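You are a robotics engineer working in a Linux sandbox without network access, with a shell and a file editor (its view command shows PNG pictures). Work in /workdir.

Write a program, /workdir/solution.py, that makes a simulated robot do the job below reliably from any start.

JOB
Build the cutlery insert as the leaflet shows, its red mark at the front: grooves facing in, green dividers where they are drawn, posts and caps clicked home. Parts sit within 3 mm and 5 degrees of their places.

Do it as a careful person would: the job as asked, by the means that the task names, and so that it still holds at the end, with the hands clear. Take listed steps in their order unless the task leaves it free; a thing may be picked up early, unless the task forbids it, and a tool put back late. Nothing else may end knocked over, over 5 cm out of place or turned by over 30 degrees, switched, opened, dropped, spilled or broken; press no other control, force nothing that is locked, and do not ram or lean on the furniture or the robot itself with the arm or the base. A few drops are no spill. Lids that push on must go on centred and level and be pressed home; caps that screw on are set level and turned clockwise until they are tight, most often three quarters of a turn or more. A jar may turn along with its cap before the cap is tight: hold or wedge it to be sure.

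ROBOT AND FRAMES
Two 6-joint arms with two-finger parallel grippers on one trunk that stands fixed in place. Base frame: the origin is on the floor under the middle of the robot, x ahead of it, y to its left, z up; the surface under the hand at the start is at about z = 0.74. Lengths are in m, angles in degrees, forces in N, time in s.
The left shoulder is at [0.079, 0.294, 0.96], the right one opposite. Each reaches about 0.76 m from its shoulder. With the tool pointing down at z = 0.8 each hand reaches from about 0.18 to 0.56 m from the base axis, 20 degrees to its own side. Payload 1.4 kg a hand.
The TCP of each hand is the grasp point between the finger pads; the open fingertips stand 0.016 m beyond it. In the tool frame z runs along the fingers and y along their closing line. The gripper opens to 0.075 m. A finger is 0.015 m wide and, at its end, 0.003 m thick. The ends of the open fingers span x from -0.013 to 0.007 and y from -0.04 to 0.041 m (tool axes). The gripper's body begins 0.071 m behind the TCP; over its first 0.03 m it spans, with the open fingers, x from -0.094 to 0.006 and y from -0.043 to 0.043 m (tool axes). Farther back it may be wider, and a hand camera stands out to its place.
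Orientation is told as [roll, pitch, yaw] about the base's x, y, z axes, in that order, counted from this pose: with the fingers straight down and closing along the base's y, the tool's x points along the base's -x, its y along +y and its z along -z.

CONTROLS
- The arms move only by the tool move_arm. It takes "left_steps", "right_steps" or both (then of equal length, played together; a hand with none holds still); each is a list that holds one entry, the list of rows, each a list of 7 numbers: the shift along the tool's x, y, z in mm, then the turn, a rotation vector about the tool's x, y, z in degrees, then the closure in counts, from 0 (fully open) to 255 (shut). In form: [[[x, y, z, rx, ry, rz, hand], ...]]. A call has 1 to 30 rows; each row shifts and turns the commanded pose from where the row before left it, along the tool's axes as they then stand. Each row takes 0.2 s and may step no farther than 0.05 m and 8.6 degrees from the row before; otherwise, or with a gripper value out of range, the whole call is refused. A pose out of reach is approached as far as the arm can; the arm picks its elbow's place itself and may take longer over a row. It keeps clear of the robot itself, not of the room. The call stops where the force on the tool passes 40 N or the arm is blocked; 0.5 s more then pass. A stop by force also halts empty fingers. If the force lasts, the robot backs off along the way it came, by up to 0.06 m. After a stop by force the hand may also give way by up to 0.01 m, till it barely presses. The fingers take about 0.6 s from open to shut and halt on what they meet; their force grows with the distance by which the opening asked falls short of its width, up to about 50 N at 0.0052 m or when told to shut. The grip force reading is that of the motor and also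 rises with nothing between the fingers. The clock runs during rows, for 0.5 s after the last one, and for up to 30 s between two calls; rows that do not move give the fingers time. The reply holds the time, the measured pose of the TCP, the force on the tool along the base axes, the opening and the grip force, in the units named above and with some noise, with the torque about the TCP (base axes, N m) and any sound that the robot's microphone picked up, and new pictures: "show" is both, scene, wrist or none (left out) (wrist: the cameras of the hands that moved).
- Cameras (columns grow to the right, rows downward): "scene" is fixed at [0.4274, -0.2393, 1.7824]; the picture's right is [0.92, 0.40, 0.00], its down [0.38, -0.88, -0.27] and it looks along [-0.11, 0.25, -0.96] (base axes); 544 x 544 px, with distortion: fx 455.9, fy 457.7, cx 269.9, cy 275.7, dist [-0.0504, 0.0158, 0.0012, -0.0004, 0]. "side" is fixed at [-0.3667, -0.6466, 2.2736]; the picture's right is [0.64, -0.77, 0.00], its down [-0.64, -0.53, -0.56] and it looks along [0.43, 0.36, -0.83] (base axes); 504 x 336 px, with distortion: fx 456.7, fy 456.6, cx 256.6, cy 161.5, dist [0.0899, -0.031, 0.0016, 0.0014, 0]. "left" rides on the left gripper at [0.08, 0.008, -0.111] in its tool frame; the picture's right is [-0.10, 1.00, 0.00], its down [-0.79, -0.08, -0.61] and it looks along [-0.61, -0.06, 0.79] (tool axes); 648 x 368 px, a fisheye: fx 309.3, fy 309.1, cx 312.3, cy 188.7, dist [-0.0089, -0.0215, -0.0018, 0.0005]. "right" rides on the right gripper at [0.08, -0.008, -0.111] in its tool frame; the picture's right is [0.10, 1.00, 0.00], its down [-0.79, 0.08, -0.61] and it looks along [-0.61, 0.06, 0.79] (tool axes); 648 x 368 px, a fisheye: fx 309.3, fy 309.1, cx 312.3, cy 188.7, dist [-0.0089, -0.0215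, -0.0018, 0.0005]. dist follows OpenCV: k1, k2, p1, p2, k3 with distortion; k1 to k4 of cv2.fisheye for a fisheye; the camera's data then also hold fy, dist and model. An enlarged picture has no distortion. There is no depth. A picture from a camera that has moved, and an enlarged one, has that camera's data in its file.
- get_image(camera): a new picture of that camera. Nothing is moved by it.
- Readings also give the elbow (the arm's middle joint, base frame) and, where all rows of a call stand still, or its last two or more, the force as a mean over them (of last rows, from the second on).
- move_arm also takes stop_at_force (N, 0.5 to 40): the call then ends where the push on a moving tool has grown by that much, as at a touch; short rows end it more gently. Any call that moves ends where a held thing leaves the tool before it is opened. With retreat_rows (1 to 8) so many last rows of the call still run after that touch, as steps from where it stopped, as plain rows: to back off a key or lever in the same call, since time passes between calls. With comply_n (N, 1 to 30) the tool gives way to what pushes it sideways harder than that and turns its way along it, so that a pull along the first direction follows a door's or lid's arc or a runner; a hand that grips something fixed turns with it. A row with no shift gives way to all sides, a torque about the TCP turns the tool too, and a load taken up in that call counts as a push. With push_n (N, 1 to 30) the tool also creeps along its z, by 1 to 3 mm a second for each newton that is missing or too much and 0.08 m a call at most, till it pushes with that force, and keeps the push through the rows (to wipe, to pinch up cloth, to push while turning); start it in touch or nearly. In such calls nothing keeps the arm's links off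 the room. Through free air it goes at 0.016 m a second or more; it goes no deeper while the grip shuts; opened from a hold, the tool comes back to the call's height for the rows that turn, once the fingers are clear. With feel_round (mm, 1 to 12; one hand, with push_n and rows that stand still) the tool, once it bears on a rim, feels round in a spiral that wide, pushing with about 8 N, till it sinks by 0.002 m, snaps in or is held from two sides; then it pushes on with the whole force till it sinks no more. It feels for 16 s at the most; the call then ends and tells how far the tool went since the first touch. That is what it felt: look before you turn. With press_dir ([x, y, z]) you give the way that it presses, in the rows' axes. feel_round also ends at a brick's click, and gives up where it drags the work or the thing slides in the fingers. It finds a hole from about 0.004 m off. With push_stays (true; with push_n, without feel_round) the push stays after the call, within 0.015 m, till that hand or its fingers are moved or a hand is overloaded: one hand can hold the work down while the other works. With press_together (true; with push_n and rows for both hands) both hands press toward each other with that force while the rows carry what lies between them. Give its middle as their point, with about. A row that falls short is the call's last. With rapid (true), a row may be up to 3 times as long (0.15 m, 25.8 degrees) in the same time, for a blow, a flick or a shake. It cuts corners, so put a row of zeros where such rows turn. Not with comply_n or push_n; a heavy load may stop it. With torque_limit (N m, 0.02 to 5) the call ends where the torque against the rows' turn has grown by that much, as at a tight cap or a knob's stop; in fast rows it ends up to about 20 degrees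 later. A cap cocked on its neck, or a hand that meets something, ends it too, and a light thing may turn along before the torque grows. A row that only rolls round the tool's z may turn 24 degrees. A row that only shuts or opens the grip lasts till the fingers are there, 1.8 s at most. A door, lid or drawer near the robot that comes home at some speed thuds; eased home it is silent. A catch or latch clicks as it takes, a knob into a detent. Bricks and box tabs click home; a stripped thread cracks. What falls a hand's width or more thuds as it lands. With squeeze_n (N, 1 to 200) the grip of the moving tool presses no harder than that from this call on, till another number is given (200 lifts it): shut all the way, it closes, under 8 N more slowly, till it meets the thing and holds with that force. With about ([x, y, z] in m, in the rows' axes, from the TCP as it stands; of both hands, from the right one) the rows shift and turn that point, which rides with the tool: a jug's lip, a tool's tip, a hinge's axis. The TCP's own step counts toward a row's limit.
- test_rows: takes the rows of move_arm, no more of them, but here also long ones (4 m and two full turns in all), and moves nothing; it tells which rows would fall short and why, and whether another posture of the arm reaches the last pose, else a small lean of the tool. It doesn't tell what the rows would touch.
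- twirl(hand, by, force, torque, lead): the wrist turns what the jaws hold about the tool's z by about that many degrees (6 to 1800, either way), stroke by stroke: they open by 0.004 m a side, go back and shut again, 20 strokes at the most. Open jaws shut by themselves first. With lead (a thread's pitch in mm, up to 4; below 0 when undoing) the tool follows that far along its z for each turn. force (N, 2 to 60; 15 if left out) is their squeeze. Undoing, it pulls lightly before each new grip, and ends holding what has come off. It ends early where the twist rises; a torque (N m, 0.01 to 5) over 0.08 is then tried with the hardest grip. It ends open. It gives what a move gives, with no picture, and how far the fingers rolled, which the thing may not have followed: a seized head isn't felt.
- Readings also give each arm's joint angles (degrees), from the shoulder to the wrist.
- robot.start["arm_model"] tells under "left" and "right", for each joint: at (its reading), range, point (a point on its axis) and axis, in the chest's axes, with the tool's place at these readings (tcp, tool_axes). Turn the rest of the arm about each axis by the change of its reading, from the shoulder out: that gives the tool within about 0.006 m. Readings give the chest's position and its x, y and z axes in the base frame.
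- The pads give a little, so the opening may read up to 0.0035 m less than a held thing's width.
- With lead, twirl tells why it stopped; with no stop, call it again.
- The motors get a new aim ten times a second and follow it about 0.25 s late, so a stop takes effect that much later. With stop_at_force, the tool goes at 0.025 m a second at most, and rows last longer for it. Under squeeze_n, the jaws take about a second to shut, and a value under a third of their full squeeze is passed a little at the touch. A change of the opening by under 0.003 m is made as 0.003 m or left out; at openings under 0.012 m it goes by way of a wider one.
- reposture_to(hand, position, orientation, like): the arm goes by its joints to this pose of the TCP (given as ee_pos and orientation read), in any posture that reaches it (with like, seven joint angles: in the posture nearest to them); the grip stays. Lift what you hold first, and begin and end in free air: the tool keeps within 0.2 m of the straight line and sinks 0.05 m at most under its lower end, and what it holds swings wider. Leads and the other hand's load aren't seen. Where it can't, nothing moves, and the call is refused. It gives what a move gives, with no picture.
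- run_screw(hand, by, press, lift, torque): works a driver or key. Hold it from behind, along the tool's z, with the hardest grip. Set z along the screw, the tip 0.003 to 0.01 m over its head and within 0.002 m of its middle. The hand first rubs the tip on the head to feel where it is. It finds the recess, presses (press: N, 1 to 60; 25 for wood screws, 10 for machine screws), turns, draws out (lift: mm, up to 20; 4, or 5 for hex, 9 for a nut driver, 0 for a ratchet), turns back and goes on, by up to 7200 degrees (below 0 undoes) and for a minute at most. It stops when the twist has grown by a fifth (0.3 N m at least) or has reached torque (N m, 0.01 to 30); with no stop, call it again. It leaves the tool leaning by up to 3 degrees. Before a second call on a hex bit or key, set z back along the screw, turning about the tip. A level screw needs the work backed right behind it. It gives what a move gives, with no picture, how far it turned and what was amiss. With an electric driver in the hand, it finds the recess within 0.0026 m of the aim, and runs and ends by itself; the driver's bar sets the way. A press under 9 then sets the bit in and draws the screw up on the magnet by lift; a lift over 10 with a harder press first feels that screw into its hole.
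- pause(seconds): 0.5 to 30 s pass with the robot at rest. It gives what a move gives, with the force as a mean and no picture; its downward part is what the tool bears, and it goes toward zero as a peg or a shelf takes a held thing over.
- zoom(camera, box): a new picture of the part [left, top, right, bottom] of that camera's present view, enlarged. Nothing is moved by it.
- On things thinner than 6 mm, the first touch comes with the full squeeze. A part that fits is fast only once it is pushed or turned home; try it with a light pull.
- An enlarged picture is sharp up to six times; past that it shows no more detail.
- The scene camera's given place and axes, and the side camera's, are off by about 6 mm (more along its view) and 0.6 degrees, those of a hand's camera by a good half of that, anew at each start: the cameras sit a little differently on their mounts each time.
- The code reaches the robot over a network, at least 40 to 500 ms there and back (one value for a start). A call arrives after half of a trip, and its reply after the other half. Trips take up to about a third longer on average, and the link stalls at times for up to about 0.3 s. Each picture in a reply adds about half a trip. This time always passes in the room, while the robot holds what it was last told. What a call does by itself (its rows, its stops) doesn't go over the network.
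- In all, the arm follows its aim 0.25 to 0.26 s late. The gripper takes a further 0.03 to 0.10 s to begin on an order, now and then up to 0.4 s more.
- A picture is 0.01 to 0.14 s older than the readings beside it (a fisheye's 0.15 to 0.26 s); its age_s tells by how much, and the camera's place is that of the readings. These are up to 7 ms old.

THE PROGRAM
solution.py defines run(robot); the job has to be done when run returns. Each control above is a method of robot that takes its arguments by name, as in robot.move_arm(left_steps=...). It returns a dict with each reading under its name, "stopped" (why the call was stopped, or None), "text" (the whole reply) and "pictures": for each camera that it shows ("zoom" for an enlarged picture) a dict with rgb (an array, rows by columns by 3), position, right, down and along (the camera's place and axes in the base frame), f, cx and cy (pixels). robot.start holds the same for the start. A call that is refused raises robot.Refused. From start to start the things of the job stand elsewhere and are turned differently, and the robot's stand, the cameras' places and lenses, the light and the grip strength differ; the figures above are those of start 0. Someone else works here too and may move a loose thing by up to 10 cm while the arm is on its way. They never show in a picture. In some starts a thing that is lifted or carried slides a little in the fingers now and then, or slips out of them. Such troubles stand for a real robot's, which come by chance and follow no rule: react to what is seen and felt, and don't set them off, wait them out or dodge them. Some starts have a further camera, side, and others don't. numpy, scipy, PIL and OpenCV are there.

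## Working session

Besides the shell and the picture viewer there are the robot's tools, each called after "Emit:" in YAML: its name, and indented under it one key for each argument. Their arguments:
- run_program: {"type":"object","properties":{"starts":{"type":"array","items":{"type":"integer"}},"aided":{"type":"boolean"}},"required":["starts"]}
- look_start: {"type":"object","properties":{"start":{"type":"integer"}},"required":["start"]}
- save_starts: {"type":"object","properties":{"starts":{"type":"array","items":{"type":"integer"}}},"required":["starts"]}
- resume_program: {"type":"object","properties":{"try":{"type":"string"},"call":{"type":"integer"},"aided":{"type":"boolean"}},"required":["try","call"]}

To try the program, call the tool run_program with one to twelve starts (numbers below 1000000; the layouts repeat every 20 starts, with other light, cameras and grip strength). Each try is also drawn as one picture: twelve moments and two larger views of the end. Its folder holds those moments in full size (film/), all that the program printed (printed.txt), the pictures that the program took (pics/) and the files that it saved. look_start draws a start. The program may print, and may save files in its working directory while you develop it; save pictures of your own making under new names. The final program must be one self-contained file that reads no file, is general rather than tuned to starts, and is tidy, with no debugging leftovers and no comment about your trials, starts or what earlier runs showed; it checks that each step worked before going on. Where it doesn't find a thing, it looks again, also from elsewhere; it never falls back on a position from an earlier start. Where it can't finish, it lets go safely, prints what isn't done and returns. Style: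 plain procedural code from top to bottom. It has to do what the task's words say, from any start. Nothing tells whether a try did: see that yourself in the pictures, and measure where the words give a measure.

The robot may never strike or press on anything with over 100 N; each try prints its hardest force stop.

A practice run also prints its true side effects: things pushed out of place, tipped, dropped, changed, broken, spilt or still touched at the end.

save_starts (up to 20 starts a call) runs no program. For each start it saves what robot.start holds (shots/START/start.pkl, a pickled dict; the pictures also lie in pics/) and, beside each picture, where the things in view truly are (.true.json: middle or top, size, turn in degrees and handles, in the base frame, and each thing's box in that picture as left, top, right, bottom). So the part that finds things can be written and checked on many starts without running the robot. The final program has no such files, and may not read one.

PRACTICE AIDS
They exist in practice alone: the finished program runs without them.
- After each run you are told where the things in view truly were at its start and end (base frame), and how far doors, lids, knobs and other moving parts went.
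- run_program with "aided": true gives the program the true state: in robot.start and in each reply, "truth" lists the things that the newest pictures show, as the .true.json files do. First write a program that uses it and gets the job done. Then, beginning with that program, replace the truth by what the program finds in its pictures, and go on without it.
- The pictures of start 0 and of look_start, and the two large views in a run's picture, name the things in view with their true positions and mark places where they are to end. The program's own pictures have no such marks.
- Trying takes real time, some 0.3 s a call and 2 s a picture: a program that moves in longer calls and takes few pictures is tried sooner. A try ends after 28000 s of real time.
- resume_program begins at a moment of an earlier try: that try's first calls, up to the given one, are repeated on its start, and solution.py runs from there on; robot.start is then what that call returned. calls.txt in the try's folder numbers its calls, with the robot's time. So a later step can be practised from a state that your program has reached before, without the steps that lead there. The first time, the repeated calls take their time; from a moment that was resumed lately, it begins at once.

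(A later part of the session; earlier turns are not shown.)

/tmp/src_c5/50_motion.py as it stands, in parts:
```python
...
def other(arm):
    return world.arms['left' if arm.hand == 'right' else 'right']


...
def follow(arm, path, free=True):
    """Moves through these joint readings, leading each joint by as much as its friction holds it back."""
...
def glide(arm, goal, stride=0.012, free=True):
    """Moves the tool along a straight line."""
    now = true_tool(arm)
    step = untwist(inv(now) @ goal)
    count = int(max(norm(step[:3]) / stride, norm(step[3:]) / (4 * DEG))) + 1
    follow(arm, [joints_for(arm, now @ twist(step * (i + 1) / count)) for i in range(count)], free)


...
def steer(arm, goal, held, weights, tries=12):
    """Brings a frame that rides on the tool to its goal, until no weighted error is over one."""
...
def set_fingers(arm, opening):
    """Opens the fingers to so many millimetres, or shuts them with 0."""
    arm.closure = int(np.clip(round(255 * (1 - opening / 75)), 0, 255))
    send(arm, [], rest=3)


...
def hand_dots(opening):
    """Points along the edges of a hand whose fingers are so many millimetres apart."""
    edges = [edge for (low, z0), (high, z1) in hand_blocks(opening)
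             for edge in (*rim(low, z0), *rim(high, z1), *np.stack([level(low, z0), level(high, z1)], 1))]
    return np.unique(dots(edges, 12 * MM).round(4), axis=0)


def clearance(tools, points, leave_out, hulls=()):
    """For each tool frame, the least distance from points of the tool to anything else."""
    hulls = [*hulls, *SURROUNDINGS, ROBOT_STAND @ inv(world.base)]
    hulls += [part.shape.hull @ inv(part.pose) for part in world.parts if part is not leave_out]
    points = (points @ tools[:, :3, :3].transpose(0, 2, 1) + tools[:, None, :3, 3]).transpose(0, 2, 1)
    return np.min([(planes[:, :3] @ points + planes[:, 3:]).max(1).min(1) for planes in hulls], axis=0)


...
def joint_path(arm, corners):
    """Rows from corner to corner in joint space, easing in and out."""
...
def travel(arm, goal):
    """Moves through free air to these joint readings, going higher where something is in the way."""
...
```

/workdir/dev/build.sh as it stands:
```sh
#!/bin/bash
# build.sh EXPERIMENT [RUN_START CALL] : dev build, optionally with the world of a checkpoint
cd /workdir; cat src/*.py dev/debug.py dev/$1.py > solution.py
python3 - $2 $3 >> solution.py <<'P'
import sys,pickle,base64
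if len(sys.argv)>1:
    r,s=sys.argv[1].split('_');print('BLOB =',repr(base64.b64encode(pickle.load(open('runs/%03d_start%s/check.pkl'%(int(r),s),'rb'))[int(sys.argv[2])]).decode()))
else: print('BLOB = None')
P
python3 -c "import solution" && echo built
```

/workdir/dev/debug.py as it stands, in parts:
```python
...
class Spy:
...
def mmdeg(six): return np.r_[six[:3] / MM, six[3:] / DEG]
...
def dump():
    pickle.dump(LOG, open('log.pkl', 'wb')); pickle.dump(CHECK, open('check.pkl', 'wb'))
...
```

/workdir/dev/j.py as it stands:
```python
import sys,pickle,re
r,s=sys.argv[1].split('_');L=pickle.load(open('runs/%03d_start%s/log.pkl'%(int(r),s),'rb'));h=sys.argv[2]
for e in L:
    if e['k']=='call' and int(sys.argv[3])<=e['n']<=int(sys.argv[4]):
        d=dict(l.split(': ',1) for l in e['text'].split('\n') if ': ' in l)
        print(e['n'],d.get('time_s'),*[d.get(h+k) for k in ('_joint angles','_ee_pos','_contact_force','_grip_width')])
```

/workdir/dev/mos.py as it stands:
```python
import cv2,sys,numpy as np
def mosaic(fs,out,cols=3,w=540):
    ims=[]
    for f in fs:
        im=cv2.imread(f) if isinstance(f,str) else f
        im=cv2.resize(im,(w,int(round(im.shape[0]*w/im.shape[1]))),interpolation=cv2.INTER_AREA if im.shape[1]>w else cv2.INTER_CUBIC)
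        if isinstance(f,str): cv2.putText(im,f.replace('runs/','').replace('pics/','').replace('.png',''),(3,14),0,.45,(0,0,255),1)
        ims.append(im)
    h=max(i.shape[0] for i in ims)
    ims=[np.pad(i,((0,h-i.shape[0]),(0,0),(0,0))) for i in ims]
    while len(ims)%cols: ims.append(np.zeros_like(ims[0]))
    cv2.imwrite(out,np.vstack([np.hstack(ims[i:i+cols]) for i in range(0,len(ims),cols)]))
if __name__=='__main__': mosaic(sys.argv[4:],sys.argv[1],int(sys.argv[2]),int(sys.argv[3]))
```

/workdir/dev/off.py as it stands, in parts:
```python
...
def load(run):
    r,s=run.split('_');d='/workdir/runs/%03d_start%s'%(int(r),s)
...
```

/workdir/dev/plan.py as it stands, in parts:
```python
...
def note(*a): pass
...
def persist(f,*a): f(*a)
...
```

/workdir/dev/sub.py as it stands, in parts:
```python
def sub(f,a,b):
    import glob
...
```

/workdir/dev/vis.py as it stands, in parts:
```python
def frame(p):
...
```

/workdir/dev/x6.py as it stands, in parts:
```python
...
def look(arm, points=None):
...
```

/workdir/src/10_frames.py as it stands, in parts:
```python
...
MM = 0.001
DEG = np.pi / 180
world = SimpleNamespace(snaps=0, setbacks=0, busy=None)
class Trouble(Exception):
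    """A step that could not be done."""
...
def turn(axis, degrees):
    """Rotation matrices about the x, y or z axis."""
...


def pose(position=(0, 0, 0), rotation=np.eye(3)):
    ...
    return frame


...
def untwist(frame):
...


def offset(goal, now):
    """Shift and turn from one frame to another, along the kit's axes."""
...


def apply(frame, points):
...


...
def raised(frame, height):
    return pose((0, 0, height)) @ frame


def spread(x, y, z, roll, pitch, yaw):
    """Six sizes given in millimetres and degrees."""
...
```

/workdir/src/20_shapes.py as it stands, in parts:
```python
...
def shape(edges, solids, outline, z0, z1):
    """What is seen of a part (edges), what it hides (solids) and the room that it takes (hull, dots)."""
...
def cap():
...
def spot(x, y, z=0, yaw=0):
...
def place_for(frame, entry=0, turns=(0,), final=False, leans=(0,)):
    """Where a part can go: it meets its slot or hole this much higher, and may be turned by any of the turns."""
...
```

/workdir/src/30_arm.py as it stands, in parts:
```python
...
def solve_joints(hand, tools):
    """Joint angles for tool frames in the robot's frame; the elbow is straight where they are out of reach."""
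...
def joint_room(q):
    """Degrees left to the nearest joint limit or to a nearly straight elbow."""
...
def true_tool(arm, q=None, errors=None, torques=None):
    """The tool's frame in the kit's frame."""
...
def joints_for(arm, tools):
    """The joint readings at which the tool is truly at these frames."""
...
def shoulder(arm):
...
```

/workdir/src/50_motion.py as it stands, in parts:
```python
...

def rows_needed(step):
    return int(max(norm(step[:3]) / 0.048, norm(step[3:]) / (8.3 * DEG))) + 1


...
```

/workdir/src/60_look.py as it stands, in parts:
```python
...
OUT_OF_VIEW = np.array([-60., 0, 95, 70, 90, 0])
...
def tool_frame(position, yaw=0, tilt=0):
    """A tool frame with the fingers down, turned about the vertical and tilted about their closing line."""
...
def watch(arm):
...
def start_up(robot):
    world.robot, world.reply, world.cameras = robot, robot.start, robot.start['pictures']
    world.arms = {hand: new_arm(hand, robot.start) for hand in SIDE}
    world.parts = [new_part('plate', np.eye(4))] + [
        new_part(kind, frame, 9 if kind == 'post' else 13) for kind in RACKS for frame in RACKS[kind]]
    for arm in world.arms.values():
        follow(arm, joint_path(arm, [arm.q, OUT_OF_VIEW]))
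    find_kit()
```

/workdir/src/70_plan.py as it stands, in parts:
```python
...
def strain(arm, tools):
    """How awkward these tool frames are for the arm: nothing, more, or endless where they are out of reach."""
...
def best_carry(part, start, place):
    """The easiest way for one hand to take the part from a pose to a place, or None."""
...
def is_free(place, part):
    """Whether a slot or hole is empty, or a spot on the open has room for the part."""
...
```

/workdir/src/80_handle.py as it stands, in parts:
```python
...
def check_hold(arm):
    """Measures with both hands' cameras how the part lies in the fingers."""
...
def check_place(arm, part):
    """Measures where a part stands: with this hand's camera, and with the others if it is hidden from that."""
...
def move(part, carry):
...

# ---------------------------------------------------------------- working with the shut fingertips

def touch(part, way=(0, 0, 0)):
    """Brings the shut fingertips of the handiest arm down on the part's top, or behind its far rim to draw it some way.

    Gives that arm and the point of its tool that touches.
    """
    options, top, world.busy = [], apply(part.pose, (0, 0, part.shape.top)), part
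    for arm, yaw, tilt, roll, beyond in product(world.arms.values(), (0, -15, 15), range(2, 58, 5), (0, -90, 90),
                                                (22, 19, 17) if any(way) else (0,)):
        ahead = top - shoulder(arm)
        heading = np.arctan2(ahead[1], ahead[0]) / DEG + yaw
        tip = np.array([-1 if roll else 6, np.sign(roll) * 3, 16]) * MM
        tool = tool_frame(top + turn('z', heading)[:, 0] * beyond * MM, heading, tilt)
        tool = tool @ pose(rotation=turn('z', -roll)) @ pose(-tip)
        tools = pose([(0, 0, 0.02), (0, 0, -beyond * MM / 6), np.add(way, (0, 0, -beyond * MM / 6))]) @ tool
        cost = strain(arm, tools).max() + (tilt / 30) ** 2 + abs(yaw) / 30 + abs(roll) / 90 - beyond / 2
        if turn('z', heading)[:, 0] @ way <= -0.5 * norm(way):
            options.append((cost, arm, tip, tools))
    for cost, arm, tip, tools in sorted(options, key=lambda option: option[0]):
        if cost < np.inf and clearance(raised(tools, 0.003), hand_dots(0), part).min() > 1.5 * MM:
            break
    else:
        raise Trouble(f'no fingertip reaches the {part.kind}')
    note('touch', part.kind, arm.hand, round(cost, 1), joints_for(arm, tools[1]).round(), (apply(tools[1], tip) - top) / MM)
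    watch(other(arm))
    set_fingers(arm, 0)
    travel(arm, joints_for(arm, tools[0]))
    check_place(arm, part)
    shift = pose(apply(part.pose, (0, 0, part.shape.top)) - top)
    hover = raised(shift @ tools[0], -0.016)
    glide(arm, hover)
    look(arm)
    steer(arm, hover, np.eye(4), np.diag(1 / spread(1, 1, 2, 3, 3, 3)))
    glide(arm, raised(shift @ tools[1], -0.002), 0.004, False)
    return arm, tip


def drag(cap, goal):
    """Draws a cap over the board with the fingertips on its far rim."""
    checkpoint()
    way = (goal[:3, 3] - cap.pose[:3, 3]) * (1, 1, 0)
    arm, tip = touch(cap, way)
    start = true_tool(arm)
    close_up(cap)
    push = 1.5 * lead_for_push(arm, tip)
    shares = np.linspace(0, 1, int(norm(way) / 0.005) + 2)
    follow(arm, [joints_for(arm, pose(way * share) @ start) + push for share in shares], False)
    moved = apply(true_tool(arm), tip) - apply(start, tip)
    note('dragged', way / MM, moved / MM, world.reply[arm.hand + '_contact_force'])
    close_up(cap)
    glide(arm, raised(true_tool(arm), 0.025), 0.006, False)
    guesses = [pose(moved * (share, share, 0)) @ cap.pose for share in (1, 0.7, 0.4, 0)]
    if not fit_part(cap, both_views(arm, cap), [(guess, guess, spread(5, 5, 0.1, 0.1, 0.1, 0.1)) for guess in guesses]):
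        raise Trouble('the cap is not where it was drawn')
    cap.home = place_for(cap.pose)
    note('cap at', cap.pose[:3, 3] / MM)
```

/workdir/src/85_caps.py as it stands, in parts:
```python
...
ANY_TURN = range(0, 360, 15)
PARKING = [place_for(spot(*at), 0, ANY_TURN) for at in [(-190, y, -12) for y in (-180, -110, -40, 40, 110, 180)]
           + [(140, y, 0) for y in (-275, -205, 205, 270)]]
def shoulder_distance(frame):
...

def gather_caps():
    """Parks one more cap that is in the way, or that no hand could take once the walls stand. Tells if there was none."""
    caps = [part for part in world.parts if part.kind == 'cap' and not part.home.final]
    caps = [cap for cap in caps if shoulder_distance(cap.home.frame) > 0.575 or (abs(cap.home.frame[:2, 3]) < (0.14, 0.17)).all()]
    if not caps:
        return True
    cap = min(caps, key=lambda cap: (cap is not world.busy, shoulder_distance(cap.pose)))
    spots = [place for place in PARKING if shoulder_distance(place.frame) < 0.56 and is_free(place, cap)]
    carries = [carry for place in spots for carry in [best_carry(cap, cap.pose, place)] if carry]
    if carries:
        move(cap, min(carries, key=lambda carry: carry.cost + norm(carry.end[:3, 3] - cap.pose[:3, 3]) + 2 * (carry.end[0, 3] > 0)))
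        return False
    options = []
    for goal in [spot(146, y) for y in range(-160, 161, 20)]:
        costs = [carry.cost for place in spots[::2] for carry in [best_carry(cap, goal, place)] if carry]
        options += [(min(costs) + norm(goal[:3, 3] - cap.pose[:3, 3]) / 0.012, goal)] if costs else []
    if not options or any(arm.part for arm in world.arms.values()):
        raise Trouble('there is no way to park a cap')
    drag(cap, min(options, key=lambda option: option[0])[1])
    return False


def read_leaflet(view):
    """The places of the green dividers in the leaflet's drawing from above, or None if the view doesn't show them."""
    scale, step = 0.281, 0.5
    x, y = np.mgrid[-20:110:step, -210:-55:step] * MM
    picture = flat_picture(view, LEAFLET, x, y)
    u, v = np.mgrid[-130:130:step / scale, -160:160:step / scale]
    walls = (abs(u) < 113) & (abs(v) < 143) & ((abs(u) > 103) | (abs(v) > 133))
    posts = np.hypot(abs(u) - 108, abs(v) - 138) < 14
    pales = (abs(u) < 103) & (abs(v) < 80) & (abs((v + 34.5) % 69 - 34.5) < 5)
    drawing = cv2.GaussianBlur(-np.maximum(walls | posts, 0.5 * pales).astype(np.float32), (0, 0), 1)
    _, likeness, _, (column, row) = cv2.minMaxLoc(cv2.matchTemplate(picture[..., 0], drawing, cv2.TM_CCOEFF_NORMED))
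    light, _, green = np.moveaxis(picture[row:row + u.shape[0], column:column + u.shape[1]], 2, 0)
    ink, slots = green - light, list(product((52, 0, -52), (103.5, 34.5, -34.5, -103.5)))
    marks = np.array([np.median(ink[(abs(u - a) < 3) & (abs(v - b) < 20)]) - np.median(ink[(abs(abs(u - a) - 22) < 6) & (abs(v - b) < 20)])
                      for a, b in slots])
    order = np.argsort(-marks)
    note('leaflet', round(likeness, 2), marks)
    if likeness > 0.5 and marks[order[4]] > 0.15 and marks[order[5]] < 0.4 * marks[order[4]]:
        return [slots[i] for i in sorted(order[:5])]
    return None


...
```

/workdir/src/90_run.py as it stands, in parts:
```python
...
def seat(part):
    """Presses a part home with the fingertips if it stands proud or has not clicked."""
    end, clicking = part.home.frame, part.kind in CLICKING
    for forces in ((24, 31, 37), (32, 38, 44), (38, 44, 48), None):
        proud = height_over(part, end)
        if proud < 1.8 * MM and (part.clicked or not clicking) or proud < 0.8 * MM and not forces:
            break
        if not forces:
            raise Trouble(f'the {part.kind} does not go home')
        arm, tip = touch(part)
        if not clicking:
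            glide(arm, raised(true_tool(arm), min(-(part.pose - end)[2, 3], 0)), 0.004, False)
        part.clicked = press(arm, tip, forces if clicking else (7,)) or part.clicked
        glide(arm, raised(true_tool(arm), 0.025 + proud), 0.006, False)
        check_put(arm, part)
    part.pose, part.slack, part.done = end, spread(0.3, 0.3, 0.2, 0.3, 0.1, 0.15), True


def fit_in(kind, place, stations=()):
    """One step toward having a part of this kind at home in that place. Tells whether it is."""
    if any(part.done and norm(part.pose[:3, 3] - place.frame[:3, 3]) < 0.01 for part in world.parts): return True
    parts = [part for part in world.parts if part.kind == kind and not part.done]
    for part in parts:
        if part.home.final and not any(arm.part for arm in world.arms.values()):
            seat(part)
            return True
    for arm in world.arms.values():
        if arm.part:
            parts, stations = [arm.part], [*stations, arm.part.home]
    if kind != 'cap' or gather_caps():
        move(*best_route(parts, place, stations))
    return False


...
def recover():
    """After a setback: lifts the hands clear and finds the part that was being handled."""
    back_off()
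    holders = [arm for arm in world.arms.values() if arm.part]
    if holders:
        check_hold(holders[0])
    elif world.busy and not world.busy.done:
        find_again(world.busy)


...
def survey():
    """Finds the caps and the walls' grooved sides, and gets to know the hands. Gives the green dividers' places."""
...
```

```bash
cd /workdir; python3 dev/j.py 20_35 left 916 934 | cut -c1-150; python3 dev/j.py 20_35 left 962 980| cut -c1-150;  python3 dev/j.py 20_39 right 876 892| cut -c1-150; python3 dev/j.py 20_35 right 920 922| cut -c1-150; python3 dev/plan.py "[(0.39,0),(0.44,0.05),(0.54,0)]" | cut -c1-170
```

```text
918 1466.0 [12.6, 52.3, 0.0, 56.5, 55.8, 88.9, 1.3] [0.5483, 0.1862, 0.8561] [-1.3, -0.8, -0.7] 0.0499
919 1471.4 [43.7, 19.3, 0.0, 130.0, 27.0, 92.6, 62.2] [0.2396, 0.0847, 0.7863] [1.4, -0.2, 1.1] 0.0499
922 1474.7 [43.5, 23.3, 0.0, 131.6, 21.2, 92.3, 61.8] [0.2397, 0.0856, 0.7633] [-0.5, 0.4, 2.2] 0.0499
923 1475.7 [43.5, 23.2, 0.0, 131.6, 21.3, 92.4, 61.9] [0.2396, 0.0854, 0.7637] [0.2, -0.8, 0.1] 0.0499
924 1478.9 [43.1, 9.1, 0.0, 125.5, 40.8, 92.4, 61.1] [0.2407, 0.0879, 0.8489] [0.6, 0.2, -0.6] 0.0499
925 1484.8 [-60.7, -1.4, 0.0, 96.0, 69.2, 89.6, -0.9] [0.2008, 0.5503, 1.021] [0.1, 0.3, 0.1] 0.0499
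926 1491.1 [-60.8, -1.4, 0.0, 96.0, 69.2, 89.6, -1.0] [0.2006, 0.5504, 1.0213] [0.4, 0.1, -1.0] 0.0499
928 1498.3 [-60.8, -1.5, 0.0, 95.9, 69.2, 89.6, -1.0] [0.2006, 0.5507, 1.0217] [1.2, 0.7, -1.4] 0.0499
930 1500.8 [-60.8, -1.5, 0.0, 95.9, 69.2, 89.6, -1.0] [0.2006, 0.5507, 1.0218] [0.6, 0.4, -0.4] 0.0499
931 1507.7 [47.6, 8.5, 0.0, 127.1, 34.9, 82.0, -35.8] [0.2494, 0.0958, 0.8435] [-0.9, 1.1, 0.6] 0.0499
932 1510.1 [49.2, 18.0, 0.0, 133.8, 19.1, 81.6, -36.2] [0.2401, 0.0938, 0.7782] [-1.9, 1.5, 0.3] 0.0499
963 1553.5 [53.9, 46.5, 0.0, 66.2, 57.8, 94.3, 43.3] [0.3216, -0.0896, 0.8583] [0.3, 0.3, -1.1] 0.0499
964 1559.2 [23.0, 8.1, 0.0, 147.3, 19.5, 86.7, -18.1] [0.24, 0.2277, 0.7798] [-0.5, -0.4, 2.7] 0.0499
967 1562.1 [22.5, 13.2, 0.0, 148.3, 13.4, 86.2, -18.9] [0.2414, 0.2286, 0.7601] [-1.1, -0.7, 1.7] 0.0499
968 1563.2 [22.5, 13.1, 0.0, 148.3, 13.4, 86.3, -18.9] [0.2415, 0.2287, 0.7603] [0.3, -0.8, 0.4] 0.0499
969 1566.4 [22.3, -4.5, 0.0, 139.3, 39.3, 86.3, -19.1] [0.2451, 0.2278, 0.8493] [-0.6, -0.1, -1.8] 0.0499
970 1571.5 [-59.9, 0.4, 0.0, 95.3, 69.6, 90.0, -0.3] [0.2052, 0.551, 1.0161] [-0.7, -2.9, -1.5] 0.0499
971 1577.8 [-60.0, 0.4, 0.0, 95.2, 69.6, 90.0, -0.3] [0.2052, 0.5514, 1.0164] [-1.3, -1.3, -1.6] 0.0499
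973 1584.9 [-60.0, 0.4, 0.0, 95.1, 69.6, 90.0, -0.3] [0.205, 0.552, 1.0167] [-0.8, -2.0, -1.4] 0.0499
975 1587.3 [-60.0, 0.4, 0.0, 95.1, 69.6, 90.0, -0.3] [0.205, 0.5521, 1.0167] [-1.1, -1.4, -0.6] 0.0499
976 1592.4 [22.4, 8.5, 0.0, 147.0, 19.3, 86.5, -18.4] [0.2418, 0.2287, 0.779] [0.4, -0.3, 1.8] 0.0499
979 1595.6 [23.1, 13.4, 0.0, 148.0, 13.1, 86.4, -18.4] [0.2431, 0.2257, 0.7598] [-1.8, 1.9, 8.1] 0.0499
876 1152.9 [43.8, 60.2, 0.0, 44.0, 46.0, 60.5, -39.8] [0.4443, 0.1479, 0.8707] [5.5, 5.3, 1.3] 0.0049
879 1155.3 [43.6, 61.7, 0.0, 43.3, 46.1, 59.9, -40.3] [0.4449, 0.1473, 0.8596] [-2.0, -2.6, 0.3] 0.0049
880 1156.4 [43.5, 61.9, 0.0, 41.4, 49.0, 59.9, -41.0] [0.4437, 0.1441, 0.8651] [-3.0, -2.6, -0.9] 0.0049
881 1157.4 [43.3, 64.3, 0.0, 37.0, 49.8, 59.4, -41.3] [0.4507, 0.15, 0.8667] [-4.5, -3.4, -0.7] 0.0049
882 1158.5 [43.5, 64.3, 0.0, 36.4, 51.8, 60.4, -41.2] [0.4473, 0.1461, 0.8666] [-1.6, -1.6, -0.9] 0.0049
883 1159.5 [43.6, 65.4, 0.0, 35.4, 52.0, 60.5, -41.4] [0.4473, 0.1472, 0.8608] [-1.7, -1.0, -0.4] 0.0049
884 1160.5 [43.8, 66.1, 0.0, 32.6, 54.6, 60.6, -41.3] [0.4459, 0.1473, 0.8666] [0.6, -0.1, 0.0] 0.0049
885 1161.6 [43.9, 70.9, 0.0, 24.5, 58.1, 61.0, -41.5] [0.4498, 0.151, 0.8591] [2.3, 2.8, 1.2] 0.0049
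886 1162.6 [43.9, 72.5, 0.0, 18.5, 62.5, 60.9, -41.5] [0.4484, 0.1506, 0.8716] [1.1, 0.6, 0.5] 0.0049
887 1163.5 [43.9, 72.4, 0.0, 18.5, 62.5, 60.9, -41.5] [0.4483, 0.1507, 0.8718] [0.8, 0.8, 0.6] 0.0049
888 1164.4 [43.8, 72.7, 0.0, 17.4, 63.2, 60.9, -41.5] [0.4492, 0.1504, 0.8746] [0.8, 2.0, -1.0] 0.0049
891 1168.0 [44.2, 58.7, 0.0, 46.9, 47.0, 60.8, -39.9] [0.4327, 0.1413, 0.8665] [-1.9, -2.4, -1.0] 0.0049
922 1474.7 [-4.4, -13.1, 0.0, 112.1, 66.1, 51.5, -71.0] [0.3217, -0.2489, 1.0121] [0.1, -0.6, 0.2] 0.0497
0.39 0
   post [ 108. -138.] l c0.0 x0 t15 q140/68 ->st[-108. -138.]0 | r c0.0 x-3 t10 q132/70
   post [108. 138.] l c0.0 x-0 t10 q123/69
   post [-108. -138.] l c0.0 x0 t15 q109/68
   post [-108.  138.] l c0.0 x-3 t10 q88/131
   long  [108.   0.] l c4.0 x67 t-5 q58/63
   long  [-108.    0.] l c0.0 x-3 t10 q107/99
   short [   0. -138.] l c1.5 x-19 t40 q152/64
   short [  0. 138.] l c0.0 x-3 t10 q117/86 ->st[-25.   0.]-120 | l c0.0 x3 t10 q85/101
   pale  [ 0. 69.] r c0.2 x-5 t20 q129/64
   pale  [0. 0.] r c0.0 x-3 t10 q117/73
   pale  [  0. -69.] r c0.0 x-3 t10 q116/90
   green [ 52. 104.] r c1.3 x-6 t35 q146/60
   green [ 52. -34.] r c0.0 x-3 t10 q130/65
   green [ 0. 34.] r c0.0 x-4 t15 q121/70
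   green [-52. 104.] r c0.1 x-16 t15 q109/66
   green [ -52. -104.] r c0.0 x-3 t10 q93/109
   cap [ 108. -138.] r c0.0 x-3 t10 q68/67
   cap [108. 138.] l c0.0 x-3 t10 q68/67
   cap [-108. -138.] r c0.0 x-3 t10 q68/128
   cap [-108.  138.] l c0.0 x-3 t10 q68/128
4.2 s
0.44 0.05
   post [ 108. -138.] l c2.9 x-6 t50 q157/57
   post [108. 138.] l c0.0 x-3 t15 q81/64
   post [-108. -138.] l c0.0 x-3 t10 q130/67
   post [-108.  138.] l c0.0 x-3 t10 q95/126
   long  [108.   0.] l c7.9 x32 t-0 LEAN8 q58/57
   long  [-108.    0.] l c0.0 x-3 t10 q88/100
   short [   0. -138.] l c1.0 x-18 t30 q131/60
   short [  0. 138.] l c0.0 x-3 t10 q103/96 ->st[-45.  35.]-105 | l c0.0 x3 t10 q96/92
   pale  [ 0. 69.] r c1.6 x-19 t40 q140/62
   pale  [0. 0.] r c0.4 x-5 t25 q122/64
   pale  [  0. -69.] r c0.0 x-4 t15 q110/70
   green [ 52. 104.] r c0.0 x-3 t10 q124/69 ->st[-52. -34.]90 | l c0.0 x3 t10 q84/69
   green [ 52. -34.] r c1.1 x-6 t35 q123/62
   green [ 0. 34.] r c1.0 x-6 t35 q110/66
   green [-52. 104.] r c1.0 x-6 t35 q96/63
   green [ -52. -104.] r c0.0 x-3 t10 q69/87
   cap [ 108. -138.] r c0.4 x-6 t25 q71/65
   cap [108. 138.] l c0.2 x-5 t20 q69/71
   cap [-108. -138.] r c0.2 x-5 t20 q61/121
   cap [-108.  138.] l c0.2 x-5 t20 q69/133
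18.3 s
0.54 0
   post [ 108. -138.] l c0.0 x-3 t10 q100/94 ->st[-108.  138.]0 | r c1.5 x-0 t40 q66/62
   post [108. 138.] l c1.5 x-5 t40 q81/62
   post [-108. -138.] l c1.4 x0 t40 q85/66
   post [-108.  138.] l c0.2 x-4 t20 q71/107
   long  [108.   0.] l c0.1 x-16 t15 q67/65 ->st[-65.   0.]-30 | r c14.2 x-41 t40 LEAN24 q72/54
   long  [-108.    0.] l c0.1 x-16 t15 q65/69
   short [   0. -138.] l c4.1 x9 t10 q58/47 ->st[-45.  35.]75 | r c0.6 x-17 t25 q60/80
   short [  0. 138.] l c4.3 x-15 t5 q58/46 ->st[-45.  35.]75 | l c0.9 x17 t25 q57/80
   pale  [ 0. 69.] r c2.3 x-41 t40 q122/59
   pale  [0. 0.] r c1.1 x-18 t35 q110/67
   pale  [  0. -69.] r c0.4 x-17 t25 q95/67
   green [ 52. 104.] r c14.1 x-19 t40 LEAN24 q106/52
   green [ 52. -34.] r c3.2 x0 t40 END q127/60
   green [ 0. 34.] r c3.3 x0 t40 END q115/60
   green [-52. 104.] r c3.8 x0 t45 END q108/59
   green [ -52. -104.] r c2.1 x0 t25 END q59/87
   cap [ 108. -138.] r c1.5 x-6 t40 q106/63
   cap [108. 138.] l c1.5 x-6 t40 q143/63
   cap [-108. -138.] r c0.0 x-3 t10 q108/91
   cap [-108.  138.] l c0.0 x-3 t10 q108/91
15.4 s
```

```bash
cd /workdir; python3 - <<'E'
import sys;sys.path.insert(0,'dev')
from sub import sub
s=open('src/80_handle.py').read()
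a=s.index('# ---------------------------------------------------------------- working with the shut');b=s.index('def drag(')
s=s[:a]+'''# ---------------------------------------------------------------- working with the shut fingertips

def plan_touch(part, way=(0, 0, 0)):
    """The handiest way to bring the fingertips down on the part's top, or behind its far rim to draw it some way.

    A post is touched with its stud between them. Gives the arm, the point of its tool that touches and the
    tool's frames over the part, at it and at the end of the way; or None.
    """
    options, stud = [], part.kind == 'post'
    top = apply(part.pose, (0, 0, part.shape.top - stud * MM))
    for arm, yaw, tilt, roll, beyond in product(world.arms.values(), (0, -15, 15), range(2, 58, 5),
                                                (0,) if stud else (0, -90, 90), (22, 19, 17) if any(way) else (0,)):
        ahead = top - shoulder(arm)
        heading = np.arctan2(ahead[1], ahead[0]) / DEG + yaw
        tip = np.array([-1 if roll else 6 - 2.5 * stud, np.sign(roll) * 3, 16]) * MM
        tool = tool_frame(top + turn('z', heading)[:, 0] * beyond * MM, heading, tilt)
        tool = tool @ pose(rotation=turn('z', -roll)) @ pose(-tip)
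        tools = pose([(0, 0, 0.02), (0, 0, -beyond * MM / 6), np.add(way, (0, 0, -beyond * MM / 6))]) @ tool
        cost = strain(arm, tools).max() + (tilt / 30) ** 2 + abs(yaw) / 30 + abs(roll) / 90 - beyond / 2
        if cost < np.inf and turn('z', heading)[:, 0] @ way <= -0.5 * norm(way):
            options.append((cost, arm, tip, tools))
    for _, arm, tip, tools in sorted(options, key=lambda option: option[0]):
        if clearance(raised(tools, 0.003), hand_dots(0), part).min() > 1.5 * MM:
            return arm, tip, tools
    return None


def touch(part, way=(0, 0, 0)):
    """Brings the shut fingertips to the part. Gives the arm and the point of its tool that touches."""
    plan, world.busy = plan_touch(part, way), part
    if not plan:
        raise Trouble(f'no fingertip reaches the {part.kind}')
    (arm, tip, tools), top = plan, apply(part.pose, (0, 0, part.shape.top))
    note('touch', part.kind, arm.hand, joints_for(arm, tools[1]).round(), (apply(tools[1], tip) - top) / MM)
    watch(other(arm))
    set_fingers(arm, 14 if part.kind == 'post' else 0)
    travel(arm, joints_for(arm, tools[0]))
    check_place(arm, part)
    shift = pose(apply(part.pose, (0, 0, part.shape.top)) - top)
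    hover = raised(shift @ tools[0], -0.016)
    glide(arm, hover)
    look(arm)
    steer(arm, hover, np.eye(4), np.diag(1 / spread(1, 1, 2, 3, 3, 3)))
    glide(arm, raised(shift @ tools[1], -0.002), 0.004, False)
    if part.kind == 'post':
        set_fingers(arm, 0)
        note('stud', arm.opening / MM, mmdeg(offset(shift @ tools[1], true_tool(arm))))
        if abs(arm.opening - 6 * MM) > 3 * MM:
            raise Trouble("the fingers missed the post's stud")
    return arm, tip


'''+s[b:]
open('src/80_handle.py','w').write(s)
sub('90',"""        glide(arm, raised(true_tool(arm), 0.025 + proud), 0.006, False)
""","""        if part.kind == 'post':
            set_fingers(arm, 20)
        glide(arm, raised(true_tool(arm), 0.025 + proud), 0.006, False)
""")
s=open('src/85_caps.py').read()
a=s.index('def gather_caps');b=s.index('def read_leaflet')
s=s[:a]+'''def park(cap):
    """Carries a cap to a free spot near the robot, or draws it to where it can be taken. Tells whether there was a way."""
    spots = [place for place in PARKING if shoulder_distance(place.frame) < 0.56 and is_free(place, cap)]
    carries = [carry for place in spots for carry in [best_carry(cap, cap.pose, place)] if carry]
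    if carries:
        move(cap, min(carries, key=lambda carry: carry.cost + norm(carry.end[:3, 3] - cap.pose[:3, 3]) + 2 * (carry.end[0, 3] > 0)))
        return True
    options = []
    for goal in [spot(146, y) for y in range(-160, 161, 20)]:
        way = (goal[:3, 3] - cap.pose[:3, 3]) * (1, 1, 0)
        costs = [carry.cost for place in spots[::2] for carry in [best_carry(cap, goal, place)] if carry]
        options += [(min(costs) + norm(way) / 0.012, way)] if costs else []
    for _, way in sorted(options, key=lambda option: option[0]):
        if not holder() and plan_touch(cap, way):
            drag(cap, way)
            return True
    return False


def gather_caps():
    """Parks one more cap that is in the way, or that no hand could take once the walls stand. Tells if there was none."""
    caps = [part for part in world.parts if part.kind == 'cap' and not part.home.final]
    caps = [cap for cap in caps if shoulder_distance(cap.home.frame) > 0.575 or (abs(cap.home.frame[:2, 3]) < (0.14, 0.17)).all()]
    caps.sort(key=lambda cap: (cap is not world.busy, shoulder_distance(cap.pose)))
    return not any(park(cap) for cap in caps if not holder() or holder().part is cap)


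'''+s[b:]
s=s.replace('(-190, y, -12)','(-178, y, -12)')
open('src/85_caps.py','w').write(s)
sub('80','''def drag(cap, goal):''','''def drag(cap, way):''')
sub('80','''    way = (goal[:3, 3] - cap.pose[:3, 3]) * (1, 1, 0)
    arm, tip = touch''','''    arm, tip = touch''')
sub('50','''def rows_needed''','''def holder():
    """The arm that holds a part, or None."""
    return next((arm for arm in world.arms.values() if arm.part), None)


def rows_needed''')
sub('90','''        if part.home.final and not any(arm.part for arm in world.arms.values()):''','''        if part.home.final and not holder():''')
sub('90','''    for arm in world.arms.values():
        if arm.part:
            parts, stations = [arm.part], [*stations, arm.part.home]
''','''    if holder():
        parts, stations = [holder().part], [*stations, holder().part.home]
''')
sub('90','''    holders = [arm for arm in world.arms.values() if arm.part]
    if holders:
        check_hold(holders[0])''','''    if holder():
        check_hold(holder())''')
E
cat dev/x6.py | head -30; python3 - <<'E'
import pickle
C=pickle.load(open('/workdir/runs/020_start25/check.pkl','rb'));print(sorted(C))
E
```

```text
_look = look
def look(arm, points=None):
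    v = _look(arm, points)
    if arm.hand == 'right' and points is None:
        cap = world.busy; c = new_part('cap', cap.pose)
        for cam in ('scene', 'left'):
            w = view_from(cam, box_corners(np.eye(4), (-0.03, 0.18), (-0.24, -0.15), (0, 0.05)))
            world.parts.remove(cap) if 0 else None
            s, _, sc = align([w], [cap], cap.pose, np.diag(spread(6, 6, .1, .1, .1, .1) ** 2)); note('!', cam, sc, (s @ cap.pose)[:3, 3] / MM, true_tool(arm)[:3, 3] / MM, true_camera(arm)[:3, 3] / MM)
    return v
def run(robot):
    try:
        restore(robot, BLOB); gather_caps()
    except Trouble as t: note('TROUBLE', t)
    finally: dump()
[29, 55, 81, 112, 205, 238, 267]
```

```bash
cd /workdir; cat > dev/x7.py <<'E'
_press = press
def press(arm, point, forces):
    return False if arm.part else _press(arm, point, forces)
def probe():
    arm = world.arms['left']; out = []
    follow(arm, joint_path(arm, [arm.q, np.array([20., 10, 100, 65, 90, 0])]))
    for y, z, yaw, tilt in product((0.0, 0.15), (0.755, 0.79), (0, 90, -90), (-30, 0, 30)):
        for x in (0.27, 0.25, 0.23, 0.21, 0.19, 0.17):
            goal = tool_frame((x, y, z), yaw, tilt)
            if joint_room(solve_joints('left', goal)) < 0: out.append((y, z, yaw, tilt, x, 'lim')); break
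            mid = tool_frame((0.3, y, z + .03), yaw, tilt); rows = []
            for a, b in ((arm.aim, mid), (mid, goal)):
                s = untwist(inv(a) @ b); rows.append([*(s[:3] / MM).tolist(), *(s[3:] / DEG).tolist(), 0])
            t = world.robot.r.test_rows(left_steps=[rows])['text']
            if 'short' in t and 'row 2' in t: out.append((y, z, yaw, tilt, x, t[:200])); break
    note('probe', '\n'.join(map(str, out)))
def run(robot):
    try:
        start_up(Spy(robot))
        if abs(world.base[0, 3] + .39) < .02: probe(); follow(world.arms['left'], joint_path(world.arms['left'], [world.arms['left'].q, OUT_OF_VIEW]))
        world.greens = survey()
        corners, quarters = ((108, -138), (108, 138), (-108, -138), (-108, 138)), (0, 90, 180, 270)
        holes = [place_for(spot(x, y, 10), 9, quarters) for x, y in corners[2:]]
        for x, y in corners:
            persist(fit_in, 'post', place_for(spot(x, y, 10), 9, quarters, True), holes * (x > 0))
    except Trouble as t:
        note('TROUBLE', t); print(t)
    finally:
        dump()
E
dev/build.sh x7
```

```text
built
```

Emit:
run_program:
  starts: [25,30,33]

```text
start 25: the program crashed; ended at 31 s after 21 calls; force stops 0; side effects: none; picture: runs/022_start25/film.png
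truly, at the start (base frame, m): long dark wall middle [0.47, 0.412, 0.777], turned 0.0 degrees; short dark wall middle [0.44, 0.33, 0.777], turned 0.0 degrees; long dark wall middle [0.47, 0.371, 0.777], turned 0.0 degrees; short dark wall middle [0.44, 0.289, 0.777], turned 0.0 degrees; pale long divider middle [0.44, -0.23, 0.777], turned 0.0 degrees; pale long divider middle [0.44, -0.271, 0.777], turned 0.0 degrees; pale long divider middle [0.44, -0.312, 0.777], turned 0.0 degrees; green cross divider middle [0.33, -0.162, 0.777], turned -90.0 degrees; green cross divider middle [0.375, -0.162, 0.777], turned -90.0 degrees; green cross divider middle [0.42, -0.162, 0.777], turned -90.0 degrees; green cross divider middle [0.465, -0.162, 0.777], turned -90.0 degrees; green cross divider middle [0.51, -0.162, 0.777], turned -90.0 degrees; slotted corner post middle [0.335, 0.242, 0.786], turned -90.0 degrees; black post cap middle [0.61, 0.155, 0.758], turned -90.0 degrees; slotted corner post middle [0.397, 0.242, 0.786], turned -90.0 degrees; black post cap middle [0.61, 0.085, 0.758], turned -90.0 degrees
truly, at the end (base frame, m): long dark wall middle [0.47, 0.412, 0.777], turned 0.0 degrees; short dark wall middle [0.44, 0.33, 0.777], turned 0.0 degrees; long dark wall middle [0.47, 0.371, 0.777], turned 0.0 degrees; short dark wall middle [0.44, 0.289, 0.777], turned 0.0 degrees; pale long divider middle [0.44, -0.23, 0.777], turned 0.0 degrees; pale long divider middle [0.44, -0.271, 0.777], turned 0.0 degrees; pale long divider middle [0.44, -0.312, 0.777], turned 0.0 degrees; green cross divider middle [0.33, -0.162, 0.777], turned -90.0 degrees; green cross divider middle [0.375, -0.162, 0.777], turned -90.0 degrees; green cross divider middle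 [0.42, -0.162, 0.777], turned -90.0 degrees; green cross divider middle [0.465, -0.162, 0.777], turned -90.0 degrees; green cross divider middle [0.51, -0.162, 0.777], turned -90.0 degrees; slotted corner post middle [0.335, 0.242, 0.786], turned -90.0 degrees; black post cap middle [0.61, 0.155, 0.758], turned -90.0 degrees; slotted corner post middle [0.397, 0.242, 0.786], turned -90.0 degrees; black post cap middle [0.61, 0.085, 0.758], turned -90.0 degrees
Traceback (most recent call last):
  File "solution.py", line 1604, in run
    world.greens = survey()
                   ~~~~~~^^
  File "solution.py", line 1538, in survey
    measure_fingertips(arm)
    ~~~~~~~~~~~~~~~~~~^^^^^
  File "solution.py", line 843, in measure_fingertips
    error, score = fit_fingertips(arm, enlarge(arm.hand, true_tool(arm) @ arm.mount, tips))
                   ~~~~~~~~~~~~~~^^^^^^^^^^^^^^^^^^^^^^^^^^^^^^^^^^^^^^^^^^^^^^^^^^^^^^^^^^
  File "solution.py", line 834, in fit_fingertips
    shift, _, score = align([view], [fingers], view.frame, np.diag(spread(3, 3, 4.5, 0.01, 0.01, 0.01) ** 2))
                      ~~~~~^^^^^^^^^^^^^^^^^^^^^^^^^^^^^^^^^^^^^^^^^^^^^^^^^^^^^^^^^^^^^^^^^^^^^^^^^^^^^^^^^^
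  File "solution.py", line 1565, in align
    keep('fit', what=parts[0].kind if len(parts) == 1 else 'kit', score=score, six=mmdeg(untwist(inv(pivot) @ shift @ pivot)), sd=mmdeg(np.sqrt(np.diag(cov))), prior=mmdeg(np.sqrt(np.diag(doubt))), t=time.process_time() - t,
                     ^^^^^^^^^^^^^
AttributeError: 'types.SimpleNamespace' object has no attribute 'kind'

start 30: the program crashed; ended at 26 s after 21 calls; force stops 0; side effects: none; picture: runs/022_start30/film.png
truly, at the start (base frame, m): long dark wall middle [0.57, 0.412, 0.777], turned 0.0 degrees; short dark wall middle [0.54, 0.33, 0.777], turned 0.0 degrees; long dark wall middle [0.57, 0.371, 0.777], turned 0.0 degrees; short dark wall middle [0.54, 0.289, 0.777], turned 0.0 degrees; pale long divider middle [0.54, -0.23, 0.777], turned 0.0 degrees; pale long divider middle [0.54, -0.271, 0.777], turned 0.0 degrees; pale long divider middle [0.54, -0.312, 0.777], turned 0.0 degrees; green cross divider middle [0.43, -0.162, 0.777], turned -90.0 degrees; green cross divider middle [0.475, -0.162, 0.777], turned -90.0 degrees; green cross divider middle [0.52, -0.162, 0.777], turned -90.0 degrees; green cross divider middle [0.565, -0.162, 0.777], turned -90.0 degrees; green cross divider middle [0.61, -0.162, 0.777], turned -90.0 degrees; slotted corner post middle [0.435, 0.242, 0.786], turned -90.0 degrees; black post cap middle [0.71, 0.155, 0.758], turned -90.0 degrees; slotted corner post middle [0.497, 0.242, 0.786], turned -90.0 degrees; black post cap middle [0.71, 0.085, 0.758], turned -90.0 degrees
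truly, at the end (base frame, m): long dark wall middle [0.57, 0.412, 0.777], turned 0.0 degrees; short dark wall middle [0.54, 0.33, 0.777], turned 0.0 degrees; long dark wall middle [0.57, 0.371, 0.777], turned 0.0 degrees; short dark wall middle [0.54, 0.289, 0.777], turned 0.0 degrees; pale long divider middle [0.54, -0.23, 0.777], turned 0.0 degrees; pale long divider middle [0.54, -0.271, 0.777], turned 0.0 degrees; pale long divider middle [0.54, -0.312, 0.777], turned 0.0 degrees; green cross divider middle [0.43, -0.162, 0.777], turned -90.0 degrees; green cross divider middle [0.475, -0.162, 0.777], turned -90.0 degrees; green cross divider middle [0.52, -0.162, 0.777], turned -90.0 degrees; green cross divider middle [0.565, -0.162, 0.777], turned -90.0 degrees; green cross divider middle [0.61, -0.162, 0.777], turned -90.0 degrees; slotted corner post middle [0.435, 0.242, 0.786], turned -90.0 degrees; black post cap middle [0.71, 0.155, 0.758], turned -90.0 degrees; slotted corner post middle [0.497, 0.242, 0.786], turned -90.0 degrees; black post cap middle [0.71, 0.085, 0.758], turned -90.0 degrees
Traceback (most recent call last):
  File "solution.py", line 1604, in run
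    world.greens = survey()
                   ~~~~~~^^
  File "solution.py", line 1538, in survey
    measure_fingertips(arm)
    ~~~~~~~~~~~~~~~~~~^^^^^
  File "solution.py", line 843, in measure_fingertips
    error, score = fit_fingertips(arm, enlarge(arm.hand, true_tool(arm) @ arm.mount, tips))
                   ~~~~~~~~~~~~~~^^^^^^^^^^^^^^^^^^^^^^^^^^^^^^^^^^^^^^^^^^^^^^^^^^^^^^^^^^
  File "solution.py", line 834, in fit_fingertips
    shift, _, score = align([view], [fingers], view.frame, np.diag(spread(3, 3, 4.5, 0.01, 0.01, 0.01) ** 2))
                      ~~~~~^^^^^^^^^^^^^^^^^^^^^^^^^^^^^^^^^^^^^^^^^^^^^^^^^^^^^^^^^^^^^^^^^^^^^^^^^^^^^^^^^^
  File "solution.py", line 1565, in align
    keep('fit', what=parts[0].kind if len(parts) == 1 else 'kit', score=score, six=mmdeg(untwist(inv(pivot) @ shift @ pivot)), sd=mmdeg(np.sqrt(np.diag(cov))), prior=mmdeg(np.sqrt(np.diag(doubt))), t=time.process_time() - t,
                     ^^^^^^^^^^^^^
AttributeError: 'types.SimpleNamespace' object has no attribute 'kind'

start 33: the program crashed; ended at 81 s after 145 calls; force stops 0; side effects: none; picture: runs/022_start33/film.png
truly, at the start (base frame, m): long dark wall middle [0.42, 0.362, 0.777], turned 0.0 degrees; short dark wall middle [0.39, 0.28, 0.777], turned 0.0 degrees; long dark wall middle [0.42, 0.321, 0.777], turned 0.0 degrees; short dark wall middle [0.39, 0.239, 0.777], turned 0.0 degrees; pale long divider middle [0.39, -0.28, 0.777], turned 0.0 degrees; pale long divider middle [0.39, -0.321, 0.777], turned 0.0 degrees; pale long divider middle [0.39, -0.362, 0.777], turned 0.0 degrees; green cross divider middle [0.28, -0.212, 0.777], turned -90.0 degrees; green cross divider middle [0.325, -0.212, 0.777], turned -90.0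 degrees; green cross divider middle [0.37, -0.212, 0.777], turned -90.0 degrees; green cross divider middle [0.415, -0.212, 0.777], turned -90.0 degrees; green cross divider middle [0.46, -0.212, 0.777], turned -90.0 degrees; slotted corner post middle [0.285, 0.192, 0.786], turned -90.0 degrees; black post cap middle [0.56, 0.105, 0.758], turned -90.0 degrees; slotted corner post middle [0.347, 0.192, 0.786], turned -90.0 degrees; black post cap middle [0.56, 0.035, 0.758], turned -90.0 degrees
truly, at the end (base frame, m): long dark wall middle [0.42, 0.362, 0.777], turned 0.0 degrees; short dark wall middle [0.39, 0.28, 0.777], turned 0.0 degrees; long dark wall middle [0.42, 0.321, 0.777], turned 0.0 degrees; short dark wall middle [0.39, 0.239, 0.777], turned 0.0 degrees; pale long divider middle [0.39, -0.28, 0.777], turned 0.0 degrees; pale long divider middle [0.39, -0.321, 0.777], turned 0.0 degrees; pale long divider middle [0.39, -0.362, 0.777], turned 0.0 degrees; green cross divider middle [0.28, -0.212, 0.777], turned -90.0 degrees; green cross divider middle [0.325, -0.212, 0.777], turned -90.0 degrees; green cross divider middle [0.37, -0.212, 0.777], turned -90.0 degrees; green cross divider middle [0.415, -0.212, 0.777], turned -90.0 degrees; green cross divider middle [0.46, -0.212, 0.777], turned -90.0 degrees; slotted corner post middle [0.285, 0.192, 0.786], turned -90.0 degrees; black post cap middle [0.56, 0.105, 0.758], turned -90.0 degrees; slotted corner post middle [0.347, 0.192, 0.786], turned -90.0 degrees; black post cap middle [0.56, 0.035, 0.758], turned -90.0 degrees
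Traceback (most recent call last):
  File "solution.py", line 1604, in run
    world.greens = survey()
                   ~~~~~~^^
  File "solution.py", line 1538, in survey
    measure_fingertips(arm)
    ~~~~~~~~~~~~~~~~~~^^^^^
  File "solution.py", line 843, in measure_fingertips
    error, score = fit_fingertips(arm, enlarge(arm.hand, true_tool(arm) @ arm.mount, tips))
                   ~~~~~~~~~~~~~~^^^^^^^^^^^^^^^^^^^^^^^^^^^^^^^^^^^^^^^^^^^^^^^^^^^^^^^^^^
  File "solution.py", line 834, in fit_fingertips
    shift, _, score = align([view], [fingers], view.frame, np.diag(spread(3, 3, 4.5, 0.01, 0.01, 0.01) ** 2))
                      ~~~~~^^^^^^^^^^^^^^^^^^^^^^^^^^^^^^^^^^^^^^^^^^^^^^^^^^^^^^^^^^^^^^^^^^^^^^^^^^^^^^^^^^
  File "solution.py", line 1565, in align
    keep('fit', what=parts[0].kind if len(parts) == 1 else 'kit', score=score, six=mmdeg(untwist(inv(pivot) @ shift @ pivot)), sd=mmdeg(np.sqrt(np.diag(cov))), prior=mmdeg(np.sqrt(np.diag(doubt))), t=time.process_time() - t,
                     ^^^^^^^^^^^^^
AttributeError: 'types.SimpleNamespace' object has no attribute 'kind'
```

```bash
cd /workdir; sed -i "s/what=parts\[0\].kind if/what=getattr(parts[0], 'kind', 'fingers') if/" dev/debug.py; python3 dev/show.py 22_33 -k note | grep -A40 probe | sed 's/left hand out of reach, approached as far as the arm can//' | cut -c1-190 | head -40; sed -i '/if abs(world.base/d' dev/x7.py; dev/build.sh x7
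```

```text
n4 probe (0.0, 0.755, 90, -30, 0.27, 'lim')
(0.0, 0.755, 90, 0, 0.27, 'lim')
(0.0, 0.755, 90, 30, 0.27, 'lim')
(0.0, 0.755, -90, -30, 0.21, "left hand would fall short: row 2 (row 2: the arm would meet the robot's body; short by 0.019 m and 0.0 degrees; no clear posture reaches the last pose from her
(0.0, 0.755, -90, 0, 0.21, "left hand would fall short: row 2 (row 2: the arm would meet the robot's body; short by 0.019 m and 0.0 degrees; no clear posture reaches the last pose from here;
(0.0, 0.755, -90, 30, 0.21, "left hand would fall short: row 2 (row 2: the arm would meet the robot's body; short by 0.019 m and 0.0 degrees; no clear posture reaches the last pose from here
(0.0, 0.79, 0, 30, 0.27, "left hand would fall short: row 2 (row 2: the arm would meet the robot's body; short by 0.032 m and 0.0 degrees; no clear posture reaches the last pose from here; i
(0.0, 0.79, 90, -30, 0.27, 'lim')
(0.0, 0.79, 90, 0, 0.27, 'lim')
(0.0, 0.79, 90, 30, 0.27, 'lim')
(0.0, 0.79, -90, 0, 0.21, "left hand would fall short: row 2 (row 2: the arm would meet the robot's body; short by 0.019 m and 0.0 degrees; no clear posture reaches the last pose from here; 
(0.0, 0.79, -90, 30, 0.21, "left hand would fall short: row 2 (row 2: the arm would meet the robot's body; short by 0.019 m and 0.0 degrees; no clear posture reaches the last pose from here;
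(0.15, 0.755, 90, -30, 0.21, "left hand would fall short: row 2 (row 2: the arm would meet the robot's body; short by 0.019 m and 0.0 degrees; no clear posture reaches the last pose from her
(0.15, 0.755, 90, 0, 0.25, 'lim')
(0.15, 0.755, 90, 30, 0.27, 'lim')
(0.15, 0.755, -90, -30, 0.21, "left hand would fall short: row 2 (row 2: the arm would meet the robot's body; short by 0.019 m and 0.0 degrees; no clear posture reaches the last pose from he
(0.15, 0.755, -90, 0, 0.21, "left hand would fall short: row 2 (row 2: the arm would meet the robot's body; short by 0.019 m and 0.0 degrees; no clear posture reaches the last pose from here
(0.15, 0.755, -90, 30, 0.21, "left hand would fall short: row 2 (row 2: the arm would meet the robot's body; short by 0.019 m and 0.0 degrees; no clear posture reaches the last pose from her
(0.15, 0.79, 0, 30, 0.27, "left hand would fall short: row 2 (row 2: the arm would meet the robot's body; short by 0.032 m and 0.0 degrees; no clear posture reaches the last pose from here; 
(0.15, 0.79, 90, -30, 0.21, "left hand would fall short: row 2 (row 2: the arm would meet the robot's body; short by 0.019 m and 0.0 degrees; no clear posture reaches the last pose from here
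(0.15, 0.79, 90, 0, 0.25, 'lim')
(0.15, 0.79, 90, 30, 0.27, 'lim')
(0.15, 0.79, -90, -30, 0.21, "left hand would fall short: row 2 (row 2: the arm would meet the robot's body; short by 0.019 m and 0.0 degrees; no clear posture reaches the last pose from her
(0.15, 0.79, -90, 0, 0.21, "left hand would fall short: row 2 (row 2: the arm would meet the robot's body; short by 0.019 m and 0.0 degrees; no clear posture reaches the last pose from here;
(0.15, 0.79, -90, 30, 0.21, "left hand would fall short: row 2 (row 2: the arm would meet the robot's body; short by 0.019 m and 0.0 degrees; no clear posture reaches the last pose from here
n6 grooves [0.68 0.04]
n7 grooves [0.72 0.07]
n8 grooves [ 0.79 -0.01]
n9 grooves [0.76 0.02]
n10 likely [(0.77, [184.0, -42.0]), (0.76, [169.0, 36.0]), (0.75, [172.0, -105.0]), (0.74, [172.0, 105.0]), (0.43, [94.0, -279.0]), (0.38, [70.0, -231.0])]
n11 ! found cap scene 0.85 [186. -43.  -0.   0.   0.   0.]
n12 likely [(0.78, [184.0, -42.0]), (0.76, [172.0, -105.0]), (0.75, [172.0, 105.0]), (0.74, [169.0, 36.0]), (0.43, [94.0, -279.0]), (0.38, [70.0, -234.0])]
n13 ! found cap scene 0.87 [ 171. -105.    0.    0.    0.   -0.]
n14 likely [(0.77, [184.0, -42.0]), (0.77, [172.0, -105.0]), (0.74, [169.0, 36.0]), (0.74, [169.0, 105.0]), (0.35, [13.0, 192.0]), (0.35, [79.0, 189.0])]
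n15 ! found cap scene 0.91 [171.  35.  -0.   0.   0.   0.]
n16 likely [(0.77, [172.0, -105.0]), (0.77, [184.0, -42.0]), (0.75, [169.0, 36.0]), (0.73, [169.0, 105.0]), (0.34, [22.0, 192.0]), (0.33, [79.0, 192.0])]
n17 ! found cap scene 0.92 [171. 105.  -0.   0.  -0.  -0.]
n19 leaflet 0.81 [ 1.15 -0.    1.15  0.   -0.    1.16 -0.   -0.    1.16  0.   -0.    1.13]
built
```

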